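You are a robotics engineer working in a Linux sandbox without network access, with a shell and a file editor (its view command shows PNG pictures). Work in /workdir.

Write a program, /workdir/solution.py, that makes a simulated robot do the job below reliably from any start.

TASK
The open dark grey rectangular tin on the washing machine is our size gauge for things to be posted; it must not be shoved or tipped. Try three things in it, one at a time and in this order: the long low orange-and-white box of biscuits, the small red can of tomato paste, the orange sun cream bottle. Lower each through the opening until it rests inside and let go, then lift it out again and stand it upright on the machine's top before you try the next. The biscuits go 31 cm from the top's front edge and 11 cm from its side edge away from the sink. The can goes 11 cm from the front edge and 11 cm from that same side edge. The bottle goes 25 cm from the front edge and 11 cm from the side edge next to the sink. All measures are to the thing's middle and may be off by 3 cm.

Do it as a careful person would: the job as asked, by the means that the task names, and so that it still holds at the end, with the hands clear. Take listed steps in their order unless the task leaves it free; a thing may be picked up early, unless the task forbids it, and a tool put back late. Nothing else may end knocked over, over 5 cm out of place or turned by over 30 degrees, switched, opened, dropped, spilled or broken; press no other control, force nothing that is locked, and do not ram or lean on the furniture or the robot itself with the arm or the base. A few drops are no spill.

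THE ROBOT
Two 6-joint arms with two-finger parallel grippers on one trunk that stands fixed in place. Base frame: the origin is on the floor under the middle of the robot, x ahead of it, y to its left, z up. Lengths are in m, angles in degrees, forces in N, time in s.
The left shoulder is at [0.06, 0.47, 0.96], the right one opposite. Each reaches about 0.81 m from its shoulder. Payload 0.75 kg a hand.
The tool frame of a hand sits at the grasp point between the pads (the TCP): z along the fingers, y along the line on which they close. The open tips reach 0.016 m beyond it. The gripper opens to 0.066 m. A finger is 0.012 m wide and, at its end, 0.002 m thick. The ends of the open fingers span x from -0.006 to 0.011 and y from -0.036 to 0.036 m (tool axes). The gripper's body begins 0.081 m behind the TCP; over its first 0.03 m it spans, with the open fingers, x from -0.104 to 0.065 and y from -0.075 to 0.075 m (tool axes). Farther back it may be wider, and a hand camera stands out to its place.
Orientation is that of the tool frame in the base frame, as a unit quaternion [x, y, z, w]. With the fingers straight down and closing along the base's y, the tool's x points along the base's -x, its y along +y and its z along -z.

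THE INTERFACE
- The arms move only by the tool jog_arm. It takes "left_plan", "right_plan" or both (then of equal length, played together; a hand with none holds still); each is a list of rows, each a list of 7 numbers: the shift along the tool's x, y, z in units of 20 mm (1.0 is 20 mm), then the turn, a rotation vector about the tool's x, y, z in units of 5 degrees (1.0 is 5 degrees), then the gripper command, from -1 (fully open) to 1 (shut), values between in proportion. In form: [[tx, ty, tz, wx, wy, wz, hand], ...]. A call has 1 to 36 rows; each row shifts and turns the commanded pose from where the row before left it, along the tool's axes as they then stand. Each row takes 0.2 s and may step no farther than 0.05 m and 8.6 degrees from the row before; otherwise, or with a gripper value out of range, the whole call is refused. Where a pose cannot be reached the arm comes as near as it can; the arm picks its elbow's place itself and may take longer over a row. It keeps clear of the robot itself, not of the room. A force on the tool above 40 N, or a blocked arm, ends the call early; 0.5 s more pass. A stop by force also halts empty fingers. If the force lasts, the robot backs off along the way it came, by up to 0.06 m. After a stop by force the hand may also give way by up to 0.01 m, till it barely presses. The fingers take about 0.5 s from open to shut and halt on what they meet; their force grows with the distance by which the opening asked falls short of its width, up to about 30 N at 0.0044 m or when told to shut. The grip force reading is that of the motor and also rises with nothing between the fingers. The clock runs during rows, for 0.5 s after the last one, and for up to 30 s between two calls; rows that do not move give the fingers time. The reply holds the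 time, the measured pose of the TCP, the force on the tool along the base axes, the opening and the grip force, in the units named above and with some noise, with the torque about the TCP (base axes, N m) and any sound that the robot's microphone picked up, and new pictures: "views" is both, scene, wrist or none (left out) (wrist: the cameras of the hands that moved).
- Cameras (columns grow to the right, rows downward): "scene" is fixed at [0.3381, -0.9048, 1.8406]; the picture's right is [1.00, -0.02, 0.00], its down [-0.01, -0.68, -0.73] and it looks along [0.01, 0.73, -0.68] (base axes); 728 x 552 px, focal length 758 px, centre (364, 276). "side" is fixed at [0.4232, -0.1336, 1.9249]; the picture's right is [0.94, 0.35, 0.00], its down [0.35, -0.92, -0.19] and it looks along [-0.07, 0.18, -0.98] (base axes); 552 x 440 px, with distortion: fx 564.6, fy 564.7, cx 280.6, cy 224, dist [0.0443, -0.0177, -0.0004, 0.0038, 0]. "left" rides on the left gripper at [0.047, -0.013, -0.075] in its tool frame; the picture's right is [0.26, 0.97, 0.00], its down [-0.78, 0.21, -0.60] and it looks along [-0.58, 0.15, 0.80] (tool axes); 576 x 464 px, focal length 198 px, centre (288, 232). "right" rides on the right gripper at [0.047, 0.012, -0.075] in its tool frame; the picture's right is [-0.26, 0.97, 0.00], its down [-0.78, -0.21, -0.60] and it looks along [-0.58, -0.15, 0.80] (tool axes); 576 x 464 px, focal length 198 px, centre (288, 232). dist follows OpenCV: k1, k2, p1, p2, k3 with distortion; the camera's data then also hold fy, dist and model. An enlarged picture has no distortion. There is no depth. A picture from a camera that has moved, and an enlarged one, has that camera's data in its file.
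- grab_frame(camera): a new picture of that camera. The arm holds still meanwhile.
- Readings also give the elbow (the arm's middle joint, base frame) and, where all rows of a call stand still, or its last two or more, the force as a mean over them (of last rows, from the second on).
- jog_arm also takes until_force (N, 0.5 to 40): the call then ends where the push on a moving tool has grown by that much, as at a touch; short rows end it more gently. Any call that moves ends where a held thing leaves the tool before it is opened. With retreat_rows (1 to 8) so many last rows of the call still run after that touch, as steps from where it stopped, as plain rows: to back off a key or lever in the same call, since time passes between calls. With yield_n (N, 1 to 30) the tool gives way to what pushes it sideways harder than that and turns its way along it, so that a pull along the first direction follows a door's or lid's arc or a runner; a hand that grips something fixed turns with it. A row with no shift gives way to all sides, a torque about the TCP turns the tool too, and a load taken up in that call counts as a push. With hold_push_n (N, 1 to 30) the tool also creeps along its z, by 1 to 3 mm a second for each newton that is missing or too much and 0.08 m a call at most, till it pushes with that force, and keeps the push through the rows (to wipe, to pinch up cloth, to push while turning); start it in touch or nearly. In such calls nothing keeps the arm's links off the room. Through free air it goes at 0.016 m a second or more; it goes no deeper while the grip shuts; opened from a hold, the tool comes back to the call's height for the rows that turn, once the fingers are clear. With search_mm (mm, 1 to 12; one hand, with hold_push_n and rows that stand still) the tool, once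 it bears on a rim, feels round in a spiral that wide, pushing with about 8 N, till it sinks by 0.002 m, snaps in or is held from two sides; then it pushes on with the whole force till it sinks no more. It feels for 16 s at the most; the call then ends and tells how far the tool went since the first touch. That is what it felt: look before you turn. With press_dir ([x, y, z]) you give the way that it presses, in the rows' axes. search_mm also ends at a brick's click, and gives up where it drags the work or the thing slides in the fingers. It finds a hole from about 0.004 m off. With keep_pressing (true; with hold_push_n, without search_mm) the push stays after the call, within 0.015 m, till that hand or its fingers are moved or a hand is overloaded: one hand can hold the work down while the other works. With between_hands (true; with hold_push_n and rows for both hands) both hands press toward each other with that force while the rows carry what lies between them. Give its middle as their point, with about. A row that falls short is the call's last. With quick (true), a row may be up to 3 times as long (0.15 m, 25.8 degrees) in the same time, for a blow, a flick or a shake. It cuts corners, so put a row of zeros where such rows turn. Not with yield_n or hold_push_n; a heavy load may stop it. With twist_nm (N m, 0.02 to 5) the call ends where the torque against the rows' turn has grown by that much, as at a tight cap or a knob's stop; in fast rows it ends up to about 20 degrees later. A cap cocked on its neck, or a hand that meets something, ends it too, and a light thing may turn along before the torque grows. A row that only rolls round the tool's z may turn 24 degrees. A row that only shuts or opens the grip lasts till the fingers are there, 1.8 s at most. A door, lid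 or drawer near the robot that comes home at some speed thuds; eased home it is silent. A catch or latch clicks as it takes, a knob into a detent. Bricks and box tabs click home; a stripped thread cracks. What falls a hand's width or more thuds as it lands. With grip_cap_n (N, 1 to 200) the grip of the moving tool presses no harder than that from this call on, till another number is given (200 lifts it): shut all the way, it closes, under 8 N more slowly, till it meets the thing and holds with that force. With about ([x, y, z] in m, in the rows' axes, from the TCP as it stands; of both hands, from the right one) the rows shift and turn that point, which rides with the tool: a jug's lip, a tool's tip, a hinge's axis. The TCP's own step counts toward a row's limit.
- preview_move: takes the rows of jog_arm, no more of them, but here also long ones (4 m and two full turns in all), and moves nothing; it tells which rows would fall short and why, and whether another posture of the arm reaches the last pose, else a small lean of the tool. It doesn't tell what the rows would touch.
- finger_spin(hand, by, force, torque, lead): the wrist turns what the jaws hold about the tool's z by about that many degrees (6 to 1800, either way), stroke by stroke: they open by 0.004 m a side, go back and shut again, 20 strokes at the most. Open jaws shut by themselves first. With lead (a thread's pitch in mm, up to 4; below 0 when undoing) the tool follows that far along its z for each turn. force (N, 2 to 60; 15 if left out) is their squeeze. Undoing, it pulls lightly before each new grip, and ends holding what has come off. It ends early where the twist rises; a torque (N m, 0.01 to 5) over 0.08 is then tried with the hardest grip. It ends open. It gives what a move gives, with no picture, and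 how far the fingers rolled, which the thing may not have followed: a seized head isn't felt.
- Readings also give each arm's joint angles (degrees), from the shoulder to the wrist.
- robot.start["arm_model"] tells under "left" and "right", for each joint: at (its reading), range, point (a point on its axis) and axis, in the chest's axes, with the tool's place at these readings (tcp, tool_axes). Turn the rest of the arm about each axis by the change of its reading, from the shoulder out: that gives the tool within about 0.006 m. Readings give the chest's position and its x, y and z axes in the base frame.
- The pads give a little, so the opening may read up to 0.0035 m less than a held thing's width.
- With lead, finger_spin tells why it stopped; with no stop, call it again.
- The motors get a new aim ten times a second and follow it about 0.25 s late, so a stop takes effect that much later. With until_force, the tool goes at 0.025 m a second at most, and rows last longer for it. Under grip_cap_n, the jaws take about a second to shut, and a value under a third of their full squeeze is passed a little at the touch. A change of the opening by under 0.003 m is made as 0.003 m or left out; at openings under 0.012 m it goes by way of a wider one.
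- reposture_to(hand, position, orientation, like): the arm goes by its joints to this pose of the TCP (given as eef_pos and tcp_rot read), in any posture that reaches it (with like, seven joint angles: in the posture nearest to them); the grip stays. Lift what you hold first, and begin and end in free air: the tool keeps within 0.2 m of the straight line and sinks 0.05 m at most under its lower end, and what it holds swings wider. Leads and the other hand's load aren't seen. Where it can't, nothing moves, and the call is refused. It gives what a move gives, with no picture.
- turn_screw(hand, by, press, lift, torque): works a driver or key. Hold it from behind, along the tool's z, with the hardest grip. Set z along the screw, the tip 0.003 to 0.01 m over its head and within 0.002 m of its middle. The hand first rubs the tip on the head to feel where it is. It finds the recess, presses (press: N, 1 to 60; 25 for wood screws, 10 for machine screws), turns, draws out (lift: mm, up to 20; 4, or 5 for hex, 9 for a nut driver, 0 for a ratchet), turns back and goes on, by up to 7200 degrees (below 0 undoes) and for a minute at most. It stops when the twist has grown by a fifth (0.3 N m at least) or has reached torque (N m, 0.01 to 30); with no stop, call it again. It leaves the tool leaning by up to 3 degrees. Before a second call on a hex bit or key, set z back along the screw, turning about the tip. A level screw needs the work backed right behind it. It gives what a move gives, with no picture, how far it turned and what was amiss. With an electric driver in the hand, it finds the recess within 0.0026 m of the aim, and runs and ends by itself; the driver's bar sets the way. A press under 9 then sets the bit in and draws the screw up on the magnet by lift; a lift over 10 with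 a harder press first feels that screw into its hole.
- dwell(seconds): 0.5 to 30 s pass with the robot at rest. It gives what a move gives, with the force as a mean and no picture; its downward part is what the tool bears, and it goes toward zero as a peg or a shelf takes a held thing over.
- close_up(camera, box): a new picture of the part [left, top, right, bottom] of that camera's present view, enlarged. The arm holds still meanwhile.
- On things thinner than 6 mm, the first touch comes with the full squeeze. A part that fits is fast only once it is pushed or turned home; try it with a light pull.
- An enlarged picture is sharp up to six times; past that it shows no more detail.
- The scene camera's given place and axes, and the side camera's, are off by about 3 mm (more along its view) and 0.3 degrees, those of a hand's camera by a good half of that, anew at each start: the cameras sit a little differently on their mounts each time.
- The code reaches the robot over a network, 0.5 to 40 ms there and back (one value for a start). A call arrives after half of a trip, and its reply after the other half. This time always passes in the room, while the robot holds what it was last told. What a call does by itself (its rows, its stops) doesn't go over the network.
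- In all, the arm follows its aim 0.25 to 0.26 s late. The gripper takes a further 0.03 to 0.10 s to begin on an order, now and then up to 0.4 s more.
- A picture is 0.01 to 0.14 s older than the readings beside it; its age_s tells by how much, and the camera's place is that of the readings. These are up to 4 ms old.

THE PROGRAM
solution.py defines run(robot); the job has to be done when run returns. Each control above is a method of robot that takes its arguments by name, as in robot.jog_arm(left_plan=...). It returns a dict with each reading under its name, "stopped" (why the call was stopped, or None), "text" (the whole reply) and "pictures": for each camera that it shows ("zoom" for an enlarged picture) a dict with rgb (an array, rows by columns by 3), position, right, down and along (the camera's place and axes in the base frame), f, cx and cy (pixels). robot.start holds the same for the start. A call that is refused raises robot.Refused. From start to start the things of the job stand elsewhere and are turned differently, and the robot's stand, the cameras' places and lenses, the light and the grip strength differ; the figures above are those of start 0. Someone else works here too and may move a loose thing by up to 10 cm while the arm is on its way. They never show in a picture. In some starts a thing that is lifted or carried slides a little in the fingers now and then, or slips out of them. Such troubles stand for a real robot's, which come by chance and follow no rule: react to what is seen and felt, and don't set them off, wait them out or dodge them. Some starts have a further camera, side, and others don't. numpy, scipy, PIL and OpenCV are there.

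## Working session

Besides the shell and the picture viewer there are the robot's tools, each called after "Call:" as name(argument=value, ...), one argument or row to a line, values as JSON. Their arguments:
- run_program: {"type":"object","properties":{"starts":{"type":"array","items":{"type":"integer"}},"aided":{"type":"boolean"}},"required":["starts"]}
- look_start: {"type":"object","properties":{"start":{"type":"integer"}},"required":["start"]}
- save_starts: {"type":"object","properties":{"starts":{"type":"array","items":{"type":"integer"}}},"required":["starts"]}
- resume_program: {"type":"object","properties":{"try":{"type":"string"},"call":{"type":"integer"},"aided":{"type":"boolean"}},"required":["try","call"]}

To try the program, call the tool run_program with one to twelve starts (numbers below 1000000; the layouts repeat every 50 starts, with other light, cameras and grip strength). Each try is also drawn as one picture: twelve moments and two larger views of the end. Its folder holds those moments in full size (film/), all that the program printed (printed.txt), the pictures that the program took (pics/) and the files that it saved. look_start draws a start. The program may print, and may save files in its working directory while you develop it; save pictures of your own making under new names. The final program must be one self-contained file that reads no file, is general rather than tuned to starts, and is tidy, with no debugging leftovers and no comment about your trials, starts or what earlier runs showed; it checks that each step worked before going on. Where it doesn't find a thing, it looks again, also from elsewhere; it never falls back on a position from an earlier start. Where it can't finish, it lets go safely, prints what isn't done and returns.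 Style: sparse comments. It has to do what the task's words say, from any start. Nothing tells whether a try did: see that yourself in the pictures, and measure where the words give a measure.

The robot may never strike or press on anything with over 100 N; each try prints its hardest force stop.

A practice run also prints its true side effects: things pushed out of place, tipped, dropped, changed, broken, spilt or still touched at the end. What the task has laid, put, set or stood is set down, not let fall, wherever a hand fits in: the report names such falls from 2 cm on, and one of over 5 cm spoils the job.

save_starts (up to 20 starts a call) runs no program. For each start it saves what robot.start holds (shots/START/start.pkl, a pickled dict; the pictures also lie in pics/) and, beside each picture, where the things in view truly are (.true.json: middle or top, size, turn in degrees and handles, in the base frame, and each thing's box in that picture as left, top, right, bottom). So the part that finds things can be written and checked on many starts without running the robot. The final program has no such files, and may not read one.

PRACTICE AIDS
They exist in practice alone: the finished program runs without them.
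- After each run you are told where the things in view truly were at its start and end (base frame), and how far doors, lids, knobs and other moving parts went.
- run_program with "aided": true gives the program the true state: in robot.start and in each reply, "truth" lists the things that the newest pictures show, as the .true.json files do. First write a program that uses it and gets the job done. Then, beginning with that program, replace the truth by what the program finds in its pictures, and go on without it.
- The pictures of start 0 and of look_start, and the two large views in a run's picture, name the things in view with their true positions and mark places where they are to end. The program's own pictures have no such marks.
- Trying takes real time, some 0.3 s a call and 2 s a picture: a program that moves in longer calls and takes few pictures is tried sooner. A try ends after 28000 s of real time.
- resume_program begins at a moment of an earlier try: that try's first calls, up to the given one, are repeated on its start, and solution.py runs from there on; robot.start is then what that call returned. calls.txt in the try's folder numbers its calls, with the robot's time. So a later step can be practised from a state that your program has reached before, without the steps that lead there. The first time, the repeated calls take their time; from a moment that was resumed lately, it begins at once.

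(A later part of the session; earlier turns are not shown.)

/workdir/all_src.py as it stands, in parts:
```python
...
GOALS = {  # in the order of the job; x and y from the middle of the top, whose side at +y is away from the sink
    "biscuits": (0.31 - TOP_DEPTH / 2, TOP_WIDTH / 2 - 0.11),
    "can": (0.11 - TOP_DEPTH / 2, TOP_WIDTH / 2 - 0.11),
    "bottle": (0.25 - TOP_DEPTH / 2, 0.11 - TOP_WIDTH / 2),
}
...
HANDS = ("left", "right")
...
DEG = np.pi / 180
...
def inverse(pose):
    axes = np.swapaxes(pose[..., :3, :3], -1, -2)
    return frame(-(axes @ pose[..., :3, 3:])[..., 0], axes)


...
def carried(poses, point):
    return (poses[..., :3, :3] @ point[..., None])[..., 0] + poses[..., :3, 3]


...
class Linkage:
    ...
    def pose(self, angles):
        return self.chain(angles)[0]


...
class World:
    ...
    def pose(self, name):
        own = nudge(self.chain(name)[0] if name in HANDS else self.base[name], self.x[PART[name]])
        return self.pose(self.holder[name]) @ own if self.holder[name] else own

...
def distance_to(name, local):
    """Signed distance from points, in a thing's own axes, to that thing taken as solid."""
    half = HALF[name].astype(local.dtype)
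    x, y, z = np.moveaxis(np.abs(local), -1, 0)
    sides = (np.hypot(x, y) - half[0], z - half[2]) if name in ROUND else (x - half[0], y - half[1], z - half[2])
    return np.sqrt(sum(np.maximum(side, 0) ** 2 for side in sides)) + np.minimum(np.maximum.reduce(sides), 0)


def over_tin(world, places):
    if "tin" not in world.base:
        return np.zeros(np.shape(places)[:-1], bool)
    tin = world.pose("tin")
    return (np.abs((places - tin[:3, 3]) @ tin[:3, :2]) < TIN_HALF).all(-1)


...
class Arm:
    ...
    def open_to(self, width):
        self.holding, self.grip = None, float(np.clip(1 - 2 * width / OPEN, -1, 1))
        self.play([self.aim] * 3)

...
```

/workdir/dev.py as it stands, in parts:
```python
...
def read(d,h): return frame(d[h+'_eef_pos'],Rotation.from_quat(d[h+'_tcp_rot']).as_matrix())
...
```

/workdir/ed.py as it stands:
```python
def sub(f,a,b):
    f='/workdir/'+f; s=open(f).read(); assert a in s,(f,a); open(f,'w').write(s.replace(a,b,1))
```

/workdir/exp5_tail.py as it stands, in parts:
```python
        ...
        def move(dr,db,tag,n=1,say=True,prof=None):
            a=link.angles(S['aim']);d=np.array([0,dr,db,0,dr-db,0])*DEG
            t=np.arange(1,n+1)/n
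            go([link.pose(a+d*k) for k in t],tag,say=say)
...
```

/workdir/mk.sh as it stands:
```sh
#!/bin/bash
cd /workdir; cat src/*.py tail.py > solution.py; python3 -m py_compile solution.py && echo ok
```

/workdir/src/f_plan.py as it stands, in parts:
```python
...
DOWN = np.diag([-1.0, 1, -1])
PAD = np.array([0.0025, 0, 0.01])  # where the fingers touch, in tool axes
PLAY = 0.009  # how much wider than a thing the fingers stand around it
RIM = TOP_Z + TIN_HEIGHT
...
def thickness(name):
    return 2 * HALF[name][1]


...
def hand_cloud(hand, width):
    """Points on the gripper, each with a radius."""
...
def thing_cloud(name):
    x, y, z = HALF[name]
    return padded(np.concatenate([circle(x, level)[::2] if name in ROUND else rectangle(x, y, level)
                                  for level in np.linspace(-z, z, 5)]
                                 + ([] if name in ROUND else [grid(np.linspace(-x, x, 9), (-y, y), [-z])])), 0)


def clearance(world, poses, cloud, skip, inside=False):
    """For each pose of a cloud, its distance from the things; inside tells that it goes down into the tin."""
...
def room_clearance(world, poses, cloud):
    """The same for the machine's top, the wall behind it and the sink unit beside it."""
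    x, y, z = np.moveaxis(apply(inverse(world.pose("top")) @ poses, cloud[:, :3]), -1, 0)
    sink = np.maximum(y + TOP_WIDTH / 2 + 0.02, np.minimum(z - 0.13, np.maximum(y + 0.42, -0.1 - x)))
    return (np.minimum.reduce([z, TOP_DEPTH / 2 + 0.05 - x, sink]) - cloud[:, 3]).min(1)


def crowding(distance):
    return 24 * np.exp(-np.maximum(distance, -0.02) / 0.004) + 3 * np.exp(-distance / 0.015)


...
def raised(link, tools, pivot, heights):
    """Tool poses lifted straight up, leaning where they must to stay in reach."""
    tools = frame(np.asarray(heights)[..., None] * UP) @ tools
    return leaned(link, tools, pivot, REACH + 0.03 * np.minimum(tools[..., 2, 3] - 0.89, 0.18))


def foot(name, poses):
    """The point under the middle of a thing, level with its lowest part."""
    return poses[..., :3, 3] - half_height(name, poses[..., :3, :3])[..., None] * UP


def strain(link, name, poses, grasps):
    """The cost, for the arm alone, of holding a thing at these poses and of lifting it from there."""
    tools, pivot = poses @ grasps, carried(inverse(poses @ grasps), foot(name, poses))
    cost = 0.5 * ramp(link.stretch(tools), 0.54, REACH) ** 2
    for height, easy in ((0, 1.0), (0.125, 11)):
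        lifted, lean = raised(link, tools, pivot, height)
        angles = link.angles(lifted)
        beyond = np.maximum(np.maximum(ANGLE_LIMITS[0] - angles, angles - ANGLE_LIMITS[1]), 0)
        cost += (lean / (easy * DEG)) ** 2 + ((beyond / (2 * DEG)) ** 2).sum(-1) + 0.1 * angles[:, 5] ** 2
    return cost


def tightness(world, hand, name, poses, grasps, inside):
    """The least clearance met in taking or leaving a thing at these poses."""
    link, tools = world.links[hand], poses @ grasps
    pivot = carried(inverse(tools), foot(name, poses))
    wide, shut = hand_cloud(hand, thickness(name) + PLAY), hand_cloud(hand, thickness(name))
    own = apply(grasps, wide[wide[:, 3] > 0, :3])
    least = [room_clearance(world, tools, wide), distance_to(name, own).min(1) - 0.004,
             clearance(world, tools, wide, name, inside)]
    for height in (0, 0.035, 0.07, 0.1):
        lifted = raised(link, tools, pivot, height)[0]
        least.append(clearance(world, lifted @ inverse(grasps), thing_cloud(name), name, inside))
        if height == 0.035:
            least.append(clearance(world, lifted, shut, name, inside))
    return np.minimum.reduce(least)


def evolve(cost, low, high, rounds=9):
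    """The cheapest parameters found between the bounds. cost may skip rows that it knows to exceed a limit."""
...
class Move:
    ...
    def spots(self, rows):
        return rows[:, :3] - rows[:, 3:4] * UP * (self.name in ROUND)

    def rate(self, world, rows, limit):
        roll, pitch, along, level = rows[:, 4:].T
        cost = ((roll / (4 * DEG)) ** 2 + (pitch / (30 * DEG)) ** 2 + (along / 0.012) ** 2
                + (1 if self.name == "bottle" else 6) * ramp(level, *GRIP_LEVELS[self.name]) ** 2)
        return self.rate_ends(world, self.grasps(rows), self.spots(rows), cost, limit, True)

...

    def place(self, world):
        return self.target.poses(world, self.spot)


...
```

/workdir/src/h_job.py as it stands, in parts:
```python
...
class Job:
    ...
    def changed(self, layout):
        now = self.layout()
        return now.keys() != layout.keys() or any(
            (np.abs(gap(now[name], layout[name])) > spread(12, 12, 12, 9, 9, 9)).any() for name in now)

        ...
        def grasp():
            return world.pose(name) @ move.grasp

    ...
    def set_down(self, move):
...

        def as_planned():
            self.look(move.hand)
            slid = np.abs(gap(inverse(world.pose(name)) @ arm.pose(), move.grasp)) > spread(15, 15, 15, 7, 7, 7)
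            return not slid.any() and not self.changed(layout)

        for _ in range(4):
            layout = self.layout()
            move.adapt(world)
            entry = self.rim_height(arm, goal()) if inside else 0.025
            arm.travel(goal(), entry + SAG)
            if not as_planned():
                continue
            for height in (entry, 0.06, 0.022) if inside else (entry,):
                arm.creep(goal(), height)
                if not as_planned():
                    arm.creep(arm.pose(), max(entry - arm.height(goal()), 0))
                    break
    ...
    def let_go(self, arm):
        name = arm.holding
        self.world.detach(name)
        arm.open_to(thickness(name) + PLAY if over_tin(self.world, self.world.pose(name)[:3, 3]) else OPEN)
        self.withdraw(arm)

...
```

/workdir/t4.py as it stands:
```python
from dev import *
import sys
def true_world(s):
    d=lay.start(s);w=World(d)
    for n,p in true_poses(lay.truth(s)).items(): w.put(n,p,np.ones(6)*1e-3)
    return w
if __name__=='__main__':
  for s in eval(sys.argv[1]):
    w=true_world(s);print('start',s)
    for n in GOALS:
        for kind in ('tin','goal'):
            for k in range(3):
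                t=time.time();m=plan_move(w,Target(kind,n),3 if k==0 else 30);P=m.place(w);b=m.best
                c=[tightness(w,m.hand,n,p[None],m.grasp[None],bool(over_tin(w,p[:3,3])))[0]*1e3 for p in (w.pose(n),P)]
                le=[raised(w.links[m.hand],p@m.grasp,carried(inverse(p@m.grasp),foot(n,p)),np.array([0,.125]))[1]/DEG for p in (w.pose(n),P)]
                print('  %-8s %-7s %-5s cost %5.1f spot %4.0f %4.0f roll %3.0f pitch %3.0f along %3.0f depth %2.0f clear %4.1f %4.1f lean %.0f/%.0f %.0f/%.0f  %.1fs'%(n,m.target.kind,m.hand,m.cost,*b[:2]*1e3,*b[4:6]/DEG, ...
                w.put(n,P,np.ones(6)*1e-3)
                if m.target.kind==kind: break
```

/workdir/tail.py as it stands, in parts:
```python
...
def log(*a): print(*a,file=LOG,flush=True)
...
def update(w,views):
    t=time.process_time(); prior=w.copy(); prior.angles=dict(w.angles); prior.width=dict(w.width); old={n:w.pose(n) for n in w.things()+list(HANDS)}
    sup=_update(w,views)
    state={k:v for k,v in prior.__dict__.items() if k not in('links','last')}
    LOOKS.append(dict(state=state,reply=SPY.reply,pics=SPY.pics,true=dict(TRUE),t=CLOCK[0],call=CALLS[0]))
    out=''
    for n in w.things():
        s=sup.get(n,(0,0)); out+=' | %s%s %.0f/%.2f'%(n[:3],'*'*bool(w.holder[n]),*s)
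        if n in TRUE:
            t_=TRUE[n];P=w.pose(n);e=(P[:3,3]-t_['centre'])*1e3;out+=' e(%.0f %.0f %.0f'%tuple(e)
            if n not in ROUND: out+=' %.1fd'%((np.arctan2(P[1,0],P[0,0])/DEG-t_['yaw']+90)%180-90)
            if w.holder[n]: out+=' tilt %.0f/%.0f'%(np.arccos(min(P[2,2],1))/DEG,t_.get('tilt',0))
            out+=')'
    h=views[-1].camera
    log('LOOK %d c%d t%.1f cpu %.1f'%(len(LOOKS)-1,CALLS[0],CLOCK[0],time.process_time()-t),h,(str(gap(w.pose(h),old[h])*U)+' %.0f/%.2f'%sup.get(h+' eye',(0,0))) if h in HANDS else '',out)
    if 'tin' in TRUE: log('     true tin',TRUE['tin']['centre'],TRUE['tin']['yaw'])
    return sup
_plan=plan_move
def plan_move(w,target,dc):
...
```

```bash
cd /workdir; export OMP_NUM_THREADS=1 OPENBLAS_NUM_THREADS=1; python3 - <<'E'
from ed import sub
f='src/f_plan.py'
sub(f,'PLAY = 0.009','PLAY = 0.008')
sub(f,'''def strain(link, name, poses, grasps):''','''def strain(link, name, poses, grasps, tilt):''')
sub(f,'((0, 1.0), (0.125, 11))','((0, tilt), (0.125, 11))')
sub(f,'''    least = [room_clearance(world, tools, wide), distance_to(name, own).min(1) - 0.004,
             clearance(world, tools, wide, name, inside)]
    for height in (0, 0.035, 0.07, 0.1):
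        lifted = raised(link, tools, pivot, height)[0]
        least.append(clearance(world, lifted @ inverse(grasps), thing_cloud(name), name, inside))
        if height == 0.035:
            least.append(clearance(world, lifted, shut, name, inside))
''','''    least = [room_clearance(world, tools, wide), distance_to(name, own).min(1) - 0.004]
    for height, cloud in ((0, wide), (0.035, shut), (0.07, None), (0.1, None)):
        lifted = raised(link, tools, pivot, height)[0]
        least.append(clearance(world, lifted @ inverse(grasps), thing_cloud(name), name, inside))
        if cloud is not None:
            least.append(clearance(world, lifted, cloud, name, inside))
''')
s=open(f).read()
a=s.index('        return self.rate_ends(world, self.grasps(rows)'); b=s.index('    def place(self')
s=s[:a]+'''        squared = self.grasps(rows * (np.arange(8) != 4))  # the closing fingers take out the roll
        return self.rate_ends(world, self.spots(rows), squared, self.grasps(rows), cost, limit)

    def rate_ends(self, world, spots, held, taken, cost, limit):
        places, now = self.target.poses(world, spots), world.pose(self.name)
        ends = [(places, held, 3, self.target.kind == "tin")]
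        if taken is not None:
            ends.append((np.broadcast_to(now, places.shape), taken, 1, over_tin(world, now[:3, 3])))
        cost = cost + self.target.cost(world, self.hand, spots, places)
        cost += sum(strain(world.links[self.hand], self.name, *end[:3]) for end in ends)
        hopeful = np.argsort(cost // 8, kind="stable")[:300]
        hopeful = hopeful[cost[hopeful] < limit]
        extra = np.full(len(cost), 1e4)
        extra[hopeful] = sum(crowding(tightness(world, self.hand, self.name, poses[hopeful], grasps[hopeful], inside))
                             for poses, grasps, _, inside in ends)
        return cost + extra

    def adapt(self, world, freedom):
        """Chooses the spot anew, within some freedom, for the way the thing lies in the hand."""
        self.grasp = inverse(world.pose(self.name)) @ world.pose(self.hand)
        high = np.r_[self.target.half, np.inf]
        self.spot, self.cost = evolve(lambda spots, limit: self.rate_ends(
            world, spots, np.broadcast_to(self.grasp, (len(spots), 4, 4)), None, 0, limit),
            np.maximum(self.spot - freedom, -high), np.minimum(self.spot + freedom, high), 6)

'''+s[b:]
open(f,'w').write(s)
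f='src/h_job.py'
sub(f,'''            move.adapt(world)
            entry''','''            move.adapt(world, (1, 1, np.pi))
            entry''')
sub(f,'''            return not slid.any() and not self.changed(layout)
''','''            if slid.any() or self.changed(layout):
                return False
            if inside:
                move.adapt(world, (0.004, 0.004, 0))
            return True
''')
sub(f,'''        arm.open_to(thickness(name) + PLAY if over_tin(self.world''','''        arm.open_to(thickness(name) + 0.006 if over_tin(self.world''')
t=open('tail.py').read()
t=t.replace("""            out+=')'
""","""            out+=')'
        if w.holder[n]:
            g=inverse(w.pose(n))@w.pose(w.holder[n]);e=Rotation.from_matrix(g[:3,:3]@DOWN).as_euler('ZXY',degrees=True);pd=carried(g,PAD)*1e3
            out=' G[al %.0f lev %.0f roll %.1f pitch %.1f]'%(np.hypot(*pd[:2]),pd[2],e[1],-e[2])+out
""")
t=t.replace("""    if 'tin' in TRUE: log('     true tin',TRUE['tin']['centre'],TRUE['tin']['yaw'])""","""    if 'tin' in TRUE:
        c=[clearance(w,w.pose(a)[None],hand_cloud(a,w.width[a]),'biscuits' if 'tin' not in w.base else next((n for n in GOALS if n in w.base and over_tin(w,w.pose(n)[:3,3])),None),True)[0]*1e3 for a in HANDS]
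        log('     clear %.1f true tin'%min(c),TRUE['tin']['centre'],TRUE['tin']['yaw'])""")
open('tail.py','w').write(t)
t=open('t4.py').read()
t=t.replace("c=[tightness(w,m.hand,n,p[None],m.grasp[None],bool(over_tin(w,p[:3,3])))[0]*1e3 for p in (w.pose(n),P)]","G=[m.grasp,m.grasps(b[None]*(np.arange(8)!=4))[0]];c=[tightness(w,m.hand,n,p[None],g[None],bool(over_tin(w,p[:3,3])))[0]*1e3 for p,g in zip((w.pose(n),P),G)]")
t=t.replace("le=[raised(w.links[m.hand],p@m.grasp,carried(inverse(p@m.grasp),foot(n,p)),np.array([0,.125]))[1]/DEG for p in (w.pose(n),P)]","le=[raised(w.links[m.hand],p@g,carried(inverse(p@g),foot(n,p)),np.array([0,.125]))[1]/DEG for p,g in zip((w.pose(n),P),G)]")
open('t4.py','w').write(t)
E
./mk.sh; (python3 t4.py "[19,15,25]" > o1.txt &  python3 t4.py "[35,36,33]" > o2.txt; wait); cat o1.txt o2.txt | cut -c1-125 | grep -v bottle
```

```text
ok
start 19
  biscuits halfway left  cost   1.9 spot -144  -46 roll   0 pitch   8 along  -0 depth 22 clear 44.0 33.5 lean 0/0 0/5  3.1s
  biscuits tin     right cost  19.0 spot    5   -0 roll  -0 pitch  26 along  12 depth  8 clear 34.3  4.5 lean 0/0 0/7  1.2s
  biscuits halfway right cost  19.9 spot -144   21 roll  -0 pitch  24 along  19 depth  9 clear  5.1 26.3 lean 0/7 0/0  2.6s
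  biscuits goal    left  cost   0.6 spot   -0   -0 roll   0 pitch   9 along  -1 depth 22 clear 38.9 42.2 lean 0/0 0/1  0.8s
  can      tin     right cost  28.4 spot   13  -10 roll  -9 pitch  24 along   0 depth 10 clear 14.8  2.9 lean 0/0 0/7  2.6s
  can      halfway right cost  20.5 spot -174   54 roll  -0 pitch  24 along   0 depth 10 clear  3.4 52.1 lean 0/7 0/0  2.8s
  can      goal    left  cost   0.4 spot   -1    0 roll   0 pitch   0 along   0 depth 23 clear 41.1 41.2 lean 0/0 0/0  0.9s
start 15
  biscuits tin     left  cost  25.3 spot   -4   -9 roll   0 pitch  27 along -12 depth  8 clear 41.8  3.4 lean 0/0 4/11  2.5s
  biscuits goal    left  cost  20.1 spot   -0    2 roll  -8 pitch  21 along  -8 depth 13 clear  4.1 42.0 lean 0/8 0/0  2.3s
  can      halfway right cost   3.8 spot -186  -72 roll  -3 pitch   3 along   0 depth 21 clear 15.4 42.5 lean 0/0 0/0  2.6s
  can      tin     left  cost   4.3 spot  -10    7 roll  -0 pitch  11 along   0 depth 18 clear 44.8 14.9 lean 0/0 0/8  1.2s
  can      goal    left  cost   3.8 spot    1   -1 roll   0 pitch  11 along   0 depth 20 clear 13.6 43.4 lean 0/8 0/0  1.1s
start 25
  biscuits halfway left  cost   5.0 spot -144 -144 roll  -1 pitch  17 along  -6 depth 18 clear 39.3 22.5 lean 0/0 0/2  3.0s
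  biscuits tin     right cost  17.0 spot   -5    0 roll   0 pitch  20 along   8 depth 11 clear 21.5  4.6 lean 0/0 0/8  1.2s
  biscuits halfway right cost  19.6 spot -144   47 roll   1 pitch  23 along   5 depth 10 clear  4.9 22.2 lean 0/6 1/8  2.5s
  biscuits goal    left  cost   1.1 spot    0    0 roll  -0 pitch   4 along  -0 depth 22 clear 23.3 46.1 lean 0/0 0/0  0.7s
  can      halfway right cost   1.9 spot -186  -31 roll   0 pitch  15 along   0 depth 23 clear 27.3 39.7 lean 0/0 0/0  3.0s
  can      tin     left  cost   4.5 spot   -7    8 roll   2 pitch  12 along   0 depth 19 clear 41.3 12.1 lean 0/0 0/7  1.1s
  can      goal    left  cost   4.1 spot   -1   -1 roll   0 pitch  12 along   0 depth 19 clear 13.1 43.9 lean 0/8 0/0  1.0s
start 35
  biscuits tin     left  cost  22.0 spot    4    7 roll  -1 pitch  24 along -17 depth 11 clear 43.4  3.8 lean 0/0 3/10  2.5s
  biscuits goal    left  cost  20.0 spot   -1    0 roll  -6 pitch  24 along -13 depth  9 clear  5.1 44.8 lean 1/8 0/0  2.3s
  can      tin     right cost   8.8 spot    7   -4 roll   4 pitch  14 along   0 depth 17 clear 11.9 13.4 lean 0/8 0/0  1.1s
  can      goal    left  cost   8.8 spot    1   -2 roll   3 pitch  17 along   0 depth 16 clear  8.3 46.8 lean 0/7 0/0  1.1s
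start 36
  biscuits tin     left  cost  17.2 spot    5    8 roll   1 pitch  11 along  -5 depth 18 clear 40.3  3.8 lean 0/0 4/12  3.3s
  biscuits goal    left  cost  15.0 spot    0    2 roll  -6 pitch   5 along  -1 depth 18 clear  5.1 45.3 lean 1/9 0/5  2.4s
  can      tin     left  cost   7.4 spot    7   -7 roll  -2 pitch  16 along   0 depth 16 clear 22.6 11.1 lean 0/7 0/0  1.2s
  can      goal    left  cost   2.3 spot    0   -1 roll  -0 pitch   6 along   0 depth 21 clear 18.3 42.3 lean 0/7 0/0  1.2s
start 33
  biscuits tin     left  cost  18.6 spot    6   -0 roll   1 pitch  25 along  -4 depth 10 clear 38.9  4.0 lean 0/0 0/7  3.1s
  biscuits goal    left  cost  17.4 spot   -1   -0 roll   0 pitch  25 along  -6 depth  9 clear  4.6 41.1 lean 0/7 0/0  2.3s
  can      tin     right cost   8.1 spot   15    8 roll   1 pitch  16 along   0 depth 17 clear 23.6  9.7 lean 0/0 0/7  1.2s
  can      halfway right cost   8.0 spot -186   24 roll  -1 pitch  15 along   0 depth 19 clear  8.4 30.3 lean 0/8 0/6  3.0s
  can      goal    left  cost   0.6 spot    0   -0 roll   0 pitch   4 along   0 depth 23 clear 37.1 40.6 lean 0/0 0/0  0.9s
```

```bash
cd /workdir; ls; wc -l src/*.py tail.py; cat mk.sh; cat src/h_job.py
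```

```text
__pycache__
all_src.py
dev.py
e4.py
e5.py
ed.py
exp1.py
exp2.py
exp3.py
exp4_tail.py
exp5_tail.py
explib.py
fingfit.py
fingmed.npy
geo.py
geo2.py
geo3.py
lay.py
mk.sh
mont.py
o1.txt
o2.txt
pics
rp.py
runs
shots
sol_dev_010.py
solution.py
src
start0
summ.py
t1.py
t10.py
t2.py
t3.py
t4.py
t5.py
t6.py
t7.py
t8.py
t9.py
tail.py
v
  106 src/a_head.py
   45 src/b2_kin.py
  108 src/b_shapes.py
  104 src/c_vision.py
  248 src/d_world.py
  110 src/e_find.py
  226 src/f_plan.py
  183 src/g_arm.py
  224 src/h_job.py
   85 tail.py
 1439 total
#!/bin/bash
cd /workdir; cat src/*.py tail.py > solution.py; python3 -m py_compile solution.py && echo ok
# ---------------------------------------------------------------- the job

SQUEEZE = {"biscuits": 16, "can": 200, "bottle": 200}
BODY_TOP = {"biscuits": 0.0375, "can": 0.035, "bottle": 0.036}  # above the middle


class Job:
    def __init__(self, robot):
        self.robot, self.world = robot, World(robot.start)
        self.arms = {hand: Arm(robot, self.world, hand) for hand in HANDS}
        self.fixed = [camera for camera in ("scene", "side") if camera in robot.start["pictures"]]
        self.seen_at = {hand: self.world.pose(hand) for hand in HANDS}
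        self.tried = set()

    # ------------------------------------------------------------ looking

    def window(self, camera):
        """The part of a fixed camera's picture that shows the top and what stands on it."""
        picture = self.robot.start["pictures"][camera]
        corners = apply(self.world.pose("top"), block((-TOP_DEPTH / 2 - 0.03, -TOP_WIDTH / 2 - 0.03, -0.02),
                                                      (TOP_DEPTH / 2 + 0.03, TOP_WIDTH / 2 + 0.03, 0.12)))
        local = (corners - picture["position"]) @ np.column_stack([picture[key] for key in ("right", "down", "along")])
        uv = picture["f"] * local[:, :2] / local[:, 2:] + (picture["cx"], picture["cy"])
        size = picture["rgb"].shape[1::-1]
        return np.clip([uv.min(0), uv.max(0)], 0, size).astype(int).ravel().tolist()

    def views(self, hand):
        reply, pictures = self.robot.dwell(seconds=0.5), {}
        for arm in self.arms.values():
            arm.note(reply)
            arm.check_hold()
        for camera in self.fixed + [hand] * bool(hand):
            if camera in self.fixed and "top" in self.world.base:
                pictures[camera] = self.robot.close_up(camera=camera, box=self.window(camera))["pictures"]["zoom"]
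            else:
                pictures[camera] = self.robot.grab_frame(camera=camera)["pictures"][camera]
        return [self.world.view(camera, picture, reply) for camera, picture in pictures.items()]

    def look(self, hand=None):
        """Brings the world up to date from the fixed cameras and one hand's camera."""
        world, views = self.world, self.views(hand)
        for side in HANDS:
            moved = min(np.linalg.norm(gap(world.pose(side), self.seen_at[side]) * (1, 1, 1, 0.2, 0.2, 0.2)), 0.3)
            world.loosen(side, spread(1.5, 1.5, 1.5, 0.4, 0.4, 0.4) * np.sqrt(moved / 0.15))
            self.seen_at[side] = world.pose(side)
        for name in world.things():
            if name != "top":
                world.loosen(name, spread(1.5, 1.5, 1.5, 2, 2, 2) if world.holder[name] else standing_doubt(name, 1, 0.7))
        return update(world, views)

    def survey(self, names, thorough=False):
        """Looks with the arms out of the way, then with the hands' cameras from more and more places."""
        for arm in self.arms.values():
            arm.park()
        self.look()
        spots = itertools.product(((0.08, 0.14), (0.16, 0.22), (0.12, 0.02)), HANDS)
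        for count, ((x, y), hand) in enumerate(spots):
            if all(name in self.world.base for name in names) and count >= 2 * thorough:
                return
            top = self.world.base.get("top", frame((0.52, 0.05, TOP_Z)))
            place = carried(top, np.array([x - TOP_DEPTH / 2, y if hand == "left" else -y, 0.28]))
            self.arms[other_hand(hand)].park()
            self.arms[hand].travel(frame(place, DOWN))
            self.look(hand)
        missing = [name for name in names if name not in self.world.base]
        if missing:
            raise RuntimeError("not found: " + ", ".join(missing))

    def layout(self):
        back = inverse(self.world.pose("top"))
        return {name: back @ self.world.pose(name) for name in self.world.things() if not self.world.holder[name]}

    def changed(self, layout):
        now = self.layout()
        return now.keys() != layout.keys() or any(
            (np.abs(gap(now[name], layout[name])) > spread(12, 12, 12, 9, 9, 9)).any() for name in now)

    # ------------------------------------------------------------ handling

    def take(self, move):
        world, arm, name, layout = self.world, self.arms[move.hand], move.name, self.layout()

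        def grasp():
            return world.pose(name) @ move.grasp

        def check():
            self.look(move.hand)
            if self.changed(layout):
                raise Setback("things stand otherwise than planned for")

        level = carried(move.grasp, PAD)[2]
        self.arms[other_hand(move.hand)].park()
        arm.open_to(OPEN)
        arm.travel(grasp(), HALF[name][2] - level + 0.05)
        check()
        arm.creep(grasp(), HALF[name][2] - level + 0.018)
        check()
        arm.creep(grasp(), BODY_TOP[name] - level)
        if over_tin(world, world.pose(name)[:3, 3]):
            arm.open_to(thickness(name) + PLAY)
        check()
        arm.creep(grasp(), 0)
        arm.shut(SQUEEZE[name])
        if abs(world.width[move.hand] - thickness(name) + 0.002) > 0.006:
            raise Setback(f"the fingers didn't close on the {name}")
        world.attach(name, move.hand)
        arm.holding = name

    def rim_height(self, arm, goal):
        """How far above goal the held thing is just clear of the tin's rim."""
        heights = np.arange(0.09, 0.16, 0.002)
        poses = raised(arm.link, goal, arm.pivot(), heights)[0] @ inverse(arm.pose()) @ self.world.pose(arm.holding)
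        return heights[np.abs(foot(arm.holding, poses)[:, 2] - RIM - 0.011).argmin()]

    def lift(self, arm):
        start, inside = arm.pose(), over_tin(self.world, self.world.pose(arm.holding)[:3, 3])
        arm.creep(start, 0.025)
        self.look(arm.hand)
        if inside:
            arm.creep(start, self.rim_height(arm, start))
            self.look(arm.hand)

    def set_down(self, move):
        world, arm, name, inside = self.world, self.arms[move.hand], move.name, move.target.kind == "tin"

        def goal():
            return move.place(world) @ inverse(world.pose(name)) @ arm.pose()

        def as_planned():
            self.look(move.hand)
            slid = np.abs(gap(inverse(world.pose(name)) @ arm.pose(), move.grasp)) > spread(15, 15, 15, 7, 7, 7)
            if slid.any() or self.changed(layout):
                return False
            if inside:
                move.adapt(world, (0.004, 0.004, 0))
            return True

        for _ in range(4):
            layout = self.layout()
            move.adapt(world, (1, 1, np.pi))
            entry = self.rim_height(arm, goal()) if inside else 0.025
            arm.travel(goal(), entry + SAG)
            if not as_planned():
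                continue
            for height in (entry, 0.06, 0.022) if inside else (entry,):
                arm.creep(goal(), height)
                if not as_planned():
                    arm.creep(arm.pose(), max(entry - arm.height(goal()), 0))
                    break
            else:
                break
        else:
            raise Setback(f"no steady way down for the {name}")
        for _ in range(2):
            arm.creep(goal(), -0.003, touch=True)
            self.look(move.hand)
            if arm.height(goal()) < 0.005:
                return
        raise Setback(f"the {name} doesn't come to rest")

    def let_go(self, arm):
        name = arm.holding
        self.world.detach(name)
        arm.open_to(thickness(name) + 0.006 if over_tin(self.world, self.world.pose(name)[:3, 3]) else OPEN)
        self.withdraw(arm)

    def withdraw(self, arm):
        """Lifts the hand straight up till the fingers are above what stands near them."""
        world, tips = self.world, carried(arm.pose(), PAD)
        tops = [world.pose(name)[2, 3] + half_height(name, world.pose(name)[:3, :3]) for name in world.things()
                if name != "top" and distance_to(name, carried(inverse(world.pose(name)), tips)) < 0.05]
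        rise = max(tops, default=0) + 0.02 - tips[2]
        if rise > 0:
            arm.creep(arm.pose(), rise)

    def misplacement(self, name):
        return np.linalg.norm(self.layout()[name][:2, 3] - GOALS[name])

    def done(self, name):
        return (name in self.tried and name in self.layout() and self.misplacement(name) < 0.024
                and self.world.pose(name)[2, 2] > 0.9 and not over_tin(self.world, self.world.pose(name)[:3, 3]))

    def gauge(self, name):
        world, detour_cost = self.world, 3
        for _ in range(12):
            try:
                if not all(needed in world.base for needed in ("top", "tin", name)):
                    self.survey(("top", "tin", name))
                if self.done(name):
                    return True
                move = plan_move(world, Target("goal" if name in self.tried else "tin", name), detour_cost)
                arm = self.arms[move.hand]
                self.take(move)
                self.lift(arm)
                self.set_down(move)
                self.let_go(arm)
                self.look(move.hand)
                if move.target.kind == "tin" and name in world.base and over_tin(world, world.pose(name)[:3, 3]):
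                    self.tried.add(name)
                detour_cost = 25 if move.target.kind == "halfway" else 3
            except Setback as setback:
                print(f"Setback with the {name}: {setback}")
                self.recover()
        return False

    def recover(self):
        for arm in self.arms.values():
            if arm.holding:
                raise RuntimeError("holding")
            if arm.grip > 0:
                arm.open_to(0.058)
            self.withdraw(arm)


def run(robot):
    job = Job(robot)
    job.survey(("top", "tin", *GOALS), thorough=True)
    for name in GOALS:
        if not job.gauge(name):
            break
    for arm in job.arms.values():
        arm.park()
    job.look()
    print("Done:", [name for name in GOALS if job.done(name)])
```

```bash
cd /workdir; cat src/a_head.py src/g_arm.py
```

```text
"""Try the biscuits, the can and the bottle in the gauge tin, then stand each at its place on the washing machine."""
import copy
import itertools

import cv2
import numpy as np
from scipy.spatial.transform import Rotation

TOP_Z, TOP_DEPTH, TOP_WIDTH = 0.82, 0.487, 0.58
TIN_HALF, TIN_HEIGHT, TIN_WALL, TIN_FLOOR = np.array([0.085, 0.06]), 0.1, 0.003, 0.004
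HALF = {  # half sizes; every thing's frame is at its middle
    "tin": np.r_[TIN_HALF, TIN_HEIGHT / 2],
    "biscuits": np.array([0.07, 0.025, 0.0375]),
    "can": np.array([0.027, 0.027, 0.035]),
    "bottle": np.array([0.023, 0.023, 0.075]),
    "cocoa": np.array([0.04, 0.02, 0.0575]),
}
GOALS = {  # in the order of the job; x and y from the middle of the top, whose side at +y is away from the sink
    "biscuits": (0.31 - TOP_DEPTH / 2, TOP_WIDTH / 2 - 0.11),
    "can": (0.11 - TOP_DEPTH / 2, TOP_WIDTH / 2 - 0.11),
    "bottle": (0.25 - TOP_DEPTH / 2, 0.11 - TOP_WIDTH / 2),
}
ROUND = ("can", "bottle")
HANDS = ("left", "right")
OPEN = 0.066
UP = np.array([0.0, 0.0, 1.0])
DEG = np.pi / 180


# ---------------------------------------------------------------- geometry

def turn(vectors):
    return Rotation.from_rotvec(np.reshape(vectors, (-1, 3))).as_matrix().reshape(np.shape(vectors) + (3,))


def turn_vector(matrix):
    return Rotation.from_matrix(matrix).as_rotvec()


def frame(position=(0, 0, 0), axes=np.eye(3)):
    position, axes = np.asarray(position, float), np.asarray(axes, float)
    out = np.zeros(np.broadcast_shapes(position.shape[:-1], axes.shape[:-2]) + (4, 4))
    out[..., :3, :3], out[..., :3, 3], out[..., 3, 3] = axes, position, 1
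    return out


def inverse(pose):
    axes = np.swapaxes(pose[..., :3, :3], -1, -2)
    return frame(-(axes @ pose[..., :3, 3:])[..., 0], axes)


def apply(pose, points):
    return points @ np.swapaxes(pose[..., :3, :3], -1, -2) + pose[..., None, :3, 3]


def carried(poses, point):
    return (poses[..., :3, :3] @ point[..., None])[..., 0] + poses[..., :3, 3]


def nudge(pose, change):
    return frame(pose[:3, 3] + change[:3], turn(change[3:]) @ pose[:3, :3])


def gap(goal, pose):
    """The shift and the turn, in base axes, that take pose to goal."""
    return np.r_[goal[:3, 3] - pose[:3, 3], turn_vector(goal[:3, :3] @ pose[:3, :3].T)]


def unit(vectors):
    return vectors / np.maximum(np.linalg.norm(vectors, axis=-1, keepdims=True), 1e-12)


def ramp(value, low, high):
    return np.clip((value - low) / (high - low), 0, 1)


def grid(*axes):
    return np.stack(np.meshgrid(*axes, indexing="ij"), -1).reshape(-1, len(axes))


def rectangle(half_x, half_y, z, radius=0.0):
    angles = np.linspace(0, np.pi / 2, 4) if radius else np.zeros(1)
    return [(sx * (half_x - radius) + radius * np.cos(a + k * np.pi / 2),
             sy * (half_y - radius) + radius * np.sin(a + k * np.pi / 2), z)
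            for k, (sx, sy) in enumerate(((1, 1), (-1, 1), (-1, -1), (1, -1))) for a in angles]


def circle(radius, z):
    return [(radius * np.cos(a), radius * np.sin(a), z) for a in np.arange(20) * np.pi / 10]


def read_pose(reply, hand):
    return frame(reply[hand + "_eef_pos"], Rotation.from_quat(reply[hand + "_tcp_rot"]).as_matrix())


def other_hand(hand):
    return HANDS[hand == HANDS[0]]


def headings(angles):
    return turn(np.asarray(angles, float)[..., None] * UP)


BALL = unit(grid((-1, 0, 1), (-1, 0, 1), (-1, 0, 1)).astype(float))


# ---------------------------------------------------------------- arm control

SAG = 0.025  # how far a rising arm may stay below its aim
SLACK = np.array([0, 1.5, 0.7, 0, 0, 0]) * DEG  # how far an aim moves before the joint follows it
STRIDE = np.array([2.2, 2, 4, 5, 5, 7]) * DEG
LEAST_BEND = 12 * DEG
# With the elbow bent less than this, the friction of shoulder and elbow reads as up to 40 N, and stops the arm,
# whenever the upper arm rises as the elbow bends, or sinks as it straightens.
STIFF_BEND = 41 * DEG


def stairs(start, end):
    """Angles from start to end in which shoulder and elbow take turns, the waiting one eased off."""
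    way, shoulder = np.sign(end - start), np.arange(6) == 1
    first = shoulder == (way[1] > 0)
    ease, more = np.array([(0, 1.6, 1.1, 0, 0, 0), (0, 0, 1.5, 0, 0, 0)]) * DEG * way[[0, 2, 1, 3, 4, 5]]
    levels = np.linspace(start, end, 2 + int(abs(end[2] - start[2]) / (7 * DEG)))
    return [start] + [np.where(first, *pair) for a, b in zip(levels, levels[1:]) for pair in (
        (a, a - ease), (b + ease + more, a - ease - more), (b + more, a - ease - more), (b, b))]


def swing(link, start, end):
    """Poses from start to end that run straight in the joints' angles, but for stairs where the arm is stiff."""
    a, b = link.angles(np.array([start, end]))
    corners = [a, b]
    if min(a[2], b[2]) < STIFF_BEND:
        border = a + (b - a) * (STIFF_BEND - a[2]) / (b[2] - a[2] or 1)
        corners[1:1] = stairs(*(angles if angles[2] < STIFF_BEND else border for angles in corners))
    return np.array([link.pose(angles) for a, b in zip(corners, corners[1:])
                     for angles in np.linspace(a, b, 1 + int(np.ceil(np.abs((b - a) / STRIDE).max())))[1:]] + [end])


class Setback(Exception):
    """A step didn't work out; the job goes on from what is then seen."""


class Arm:
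    def __init__(self, robot, world, hand):
        self.robot, self.world, self.hand, self.link = robot, world, hand, world.links[hand]
        self.aim = self.reading = read_pose(robot.start, hand)
        self.grip, self.squeeze, self.holding = -1.0, 200, None
        bearing = 75 * DEG * (-1 if hand == "left" else 1)
        self.rest = frame(self.link.shoulder + headings(bearing) @ (0.25, 0, 0.19), headings(bearing) @ DOWN)

    def note(self, reply):
        self.reading = read_pose(reply, self.hand)
        self.world.take_reading(self.hand, reply)

    def pose(self):
        return self.world.pose(self.hand)

    def press(self):
        """How far the hand stays above its aim."""
        return self.reading[2, 3] - self.aim[2, 3]

    def play(self, aims):
        """Sends the arm through poses given as it reads them. Tells whether it ran to the end."""
        rows = []
        for aim in aims:
            change = gap(aim, self.aim)
            count = 1 + int(max(np.linalg.norm(change[:3]) / 0.025, np.linalg.norm(change[3:]) / (7 * DEG)))
            for _ in range(count):
                before, self.aim = self.aim, nudge(self.aim, change / count)
                step = inverse(before) @ self.aim
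                rows.append(np.r_[step[:3, 3] / 0.02, turn_vector(step[:3, :3]) / (5 * DEG), self.grip].tolist())
        whole = True
        for first in range(0, len(rows), 36):
            reply = self.robot.jog_arm(**{self.hand + "_plan": rows[first:first + 36]}, grip_cap_n=self.squeeze)
            self.note(reply)
            if reply["stopped"]:
                whole = False
                break
        if not whole or (np.abs(gap(self.aim, self.reading)) > spread(25, 25, 50, 9, 9, 9)).any():
            self.aim, whole = self.reading, False
        self.check_hold()
        return whole

    def check_hold(self):
        if self.holding and self.world.width[self.hand] < thickness(self.holding) - 0.012:
            name, self.holding = self.holding, None
            self.world.forget(name)
            raise Setback(f"the {name} slipped out of the fingers")

    def open_to(self, width):
        self.holding, self.grip = None, float(np.clip(1 - 2 * width / OPEN, -1, 1))
        self.play([self.aim] * 3)

    def shut(self, squeeze):
        self.grip, self.squeeze = 1.0, squeeze
        self.play([self.aim] * 7)

    def cloud(self):
        points = [hand_cloud(self.hand, self.world.width[self.hand])]
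        if self.holding:
            in_hand = inverse(self.pose()) @ self.world.pose(self.holding)
            points.append(padded(apply(in_hand, thing_cloud(self.holding)[:, :3]), 0))
        return np.concatenate(points)

    def pivot(self):
        if not self.holding:
            return PAD
        return carried(inverse(self.pose()) @ self.world.pose(self.holding), -HALF[self.holding] * UP)

    def wound(self, way):
        """The aim with the joints' slack taken up for going up (1) or down (-1)."""
        share = np.clip((self.press() + (0.016 if way > 0 else 0.003)) / 0.02, *sorted((0, 1.2 * way)))
        return self.link.pose(self.link.angles(self.aim) + share * SLACK * (1, 1, -1, 1, 1, 1))

    def eased(self, before, aim):
        """The aim, leaned where the arm is stiff so that shoulder and elbow both go up or both go down."""
        old, new = self.link.angles(np.array([before, aim]))
        if min(old[2], new[2]) > STIFF_BEND:
            return aim
        rise, bend = (new - old)[1:3]
        bend = old[2] + np.clip(bend, *sorted(np.array([0.17, 1]) * (bend - 2 * rise)))
        return leaned(self.link, aim, self.pivot(), self.link.span(max(bend, LEAST_BEND)), -np.pi)[0]

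    def route(self, goal, hover):
        """Aims that lead up, across and to at least hover above goal, at the lowest level that is clear."""
        world, link, pivot, cloud, best = self.world, self.link, self.pivot(), self.cloud(), (-np.inf, None)
        truly, wound = inverse(self.reading) @ self.pose(), self.wound(1)
        start, end = carried(wound @ truly, pivot)[2], carried(goal, pivot)[2]
        for level in np.arange(0.88 if len(world.things()) == len(SOLIDS) else 1.02, 1.11, 0.015):
            rise = raised(link, wound, pivot, np.linspace(0, max(level - start, 0), 2 + int(abs(level - start) / 0.025)))[0]
            rise = list(itertools.accumulate([wound, *rise[1:]] if level > start else [wound], self.eased))
            across = swing(link, rise[-1], world.as_read(self.hand, raised(link, goal, pivot, max(level - end, hover))[0]))
            if "top" not in world.base:
                return [*rise, *across]
            low = frame(-SAG * UP) @ across @ truly
            room = min(clearance(world, low, cloud, self.holding).min(), room_clearance(world, low, cloud).min())
            if room > best[0] + 0.002:
                best = room, [*rise, *across]
            if room > 0.018:
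                break
        return best[1]

    def travel(self, goal, hover=0.0):
        if not any(self.play(self.route(goal, hover)) for _ in range(5)):
            raise Setback(f"the {self.hand} arm was stopped on its way")

    def park(self):
        if np.linalg.norm(gap(self.rest, self.pose())[:3]) > 0.06:
            self.travel(self.rest)

    def height(self, goal):
        return carried(self.pose(), self.pivot())[2] - carried(goal, self.pivot())[2]

    def creep(self, goal, height, touch=False):
        """Follows the line over goal to a height in shrinking steps, steering by the readings."""
        pivot, now = frame(self.pivot()), self.height(goal)
        way, idle, extra, free, steady = np.sign(height - now), 0.0, 0, self.aim, False

        def wanted(level):
            return self.world.as_read(self.hand, raised(self.link, goal, pivot[:3, 3], level)[0]) @ pivot

        for _ in range(30):
            error, left = gap(wanted(now), self.reading @ pivot), (height - now) * way
            aside = max(np.linalg.norm(error[:2]), 0.06 * np.linalg.norm(error[3:]))
            if left > 0.001:
                step = left + 0.003 if way > 0 else max(left / 2.2, 0.002, min(2 * idle, left + 0.002))
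                step = min(step, 0.025, 0.004 if aside > 0.005 and not idle else 1)
            elif aside < 0.002 or extra == 3 or way > 0 or touch:
                return
            else:
                step, extra = 0.0, extra + 1
            aim = self.aim if steady or not step else self.wound(way)
            step = min(step, 0.01) if abs(aim[2, 3] - self.aim[2, 3]) > 0.008 else step
            change = gap(wanted(now + way * step), wanted(now)) + error * (0.8, 0.8, 0.8, 0.5, 0.5, 0.5)
            steady = self.play([self.eased(aim, nudge(aim @ pivot, change) @ inverse(pivot))])
            before, now = now, self.height(goal)
            if (now - before) * way < 0.35 * step:
                idle += step
            else:
                idle, free = 0.0, self.aim
            if touch and now < 0.007 and (self.press() > 0.014 or idle > 0.005 + 2 * max(now, 0)):
                self.play([free])
                return
            if way < 0 and self.press() > 0.016:
                self.play([frame(0.02 * UP) @ self.aim])
                raise Setback(f"the {self.hand} hand met something {now - height:.3f} m early")
        raise Setback(f"the {self.hand} arm doesn't follow")
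```

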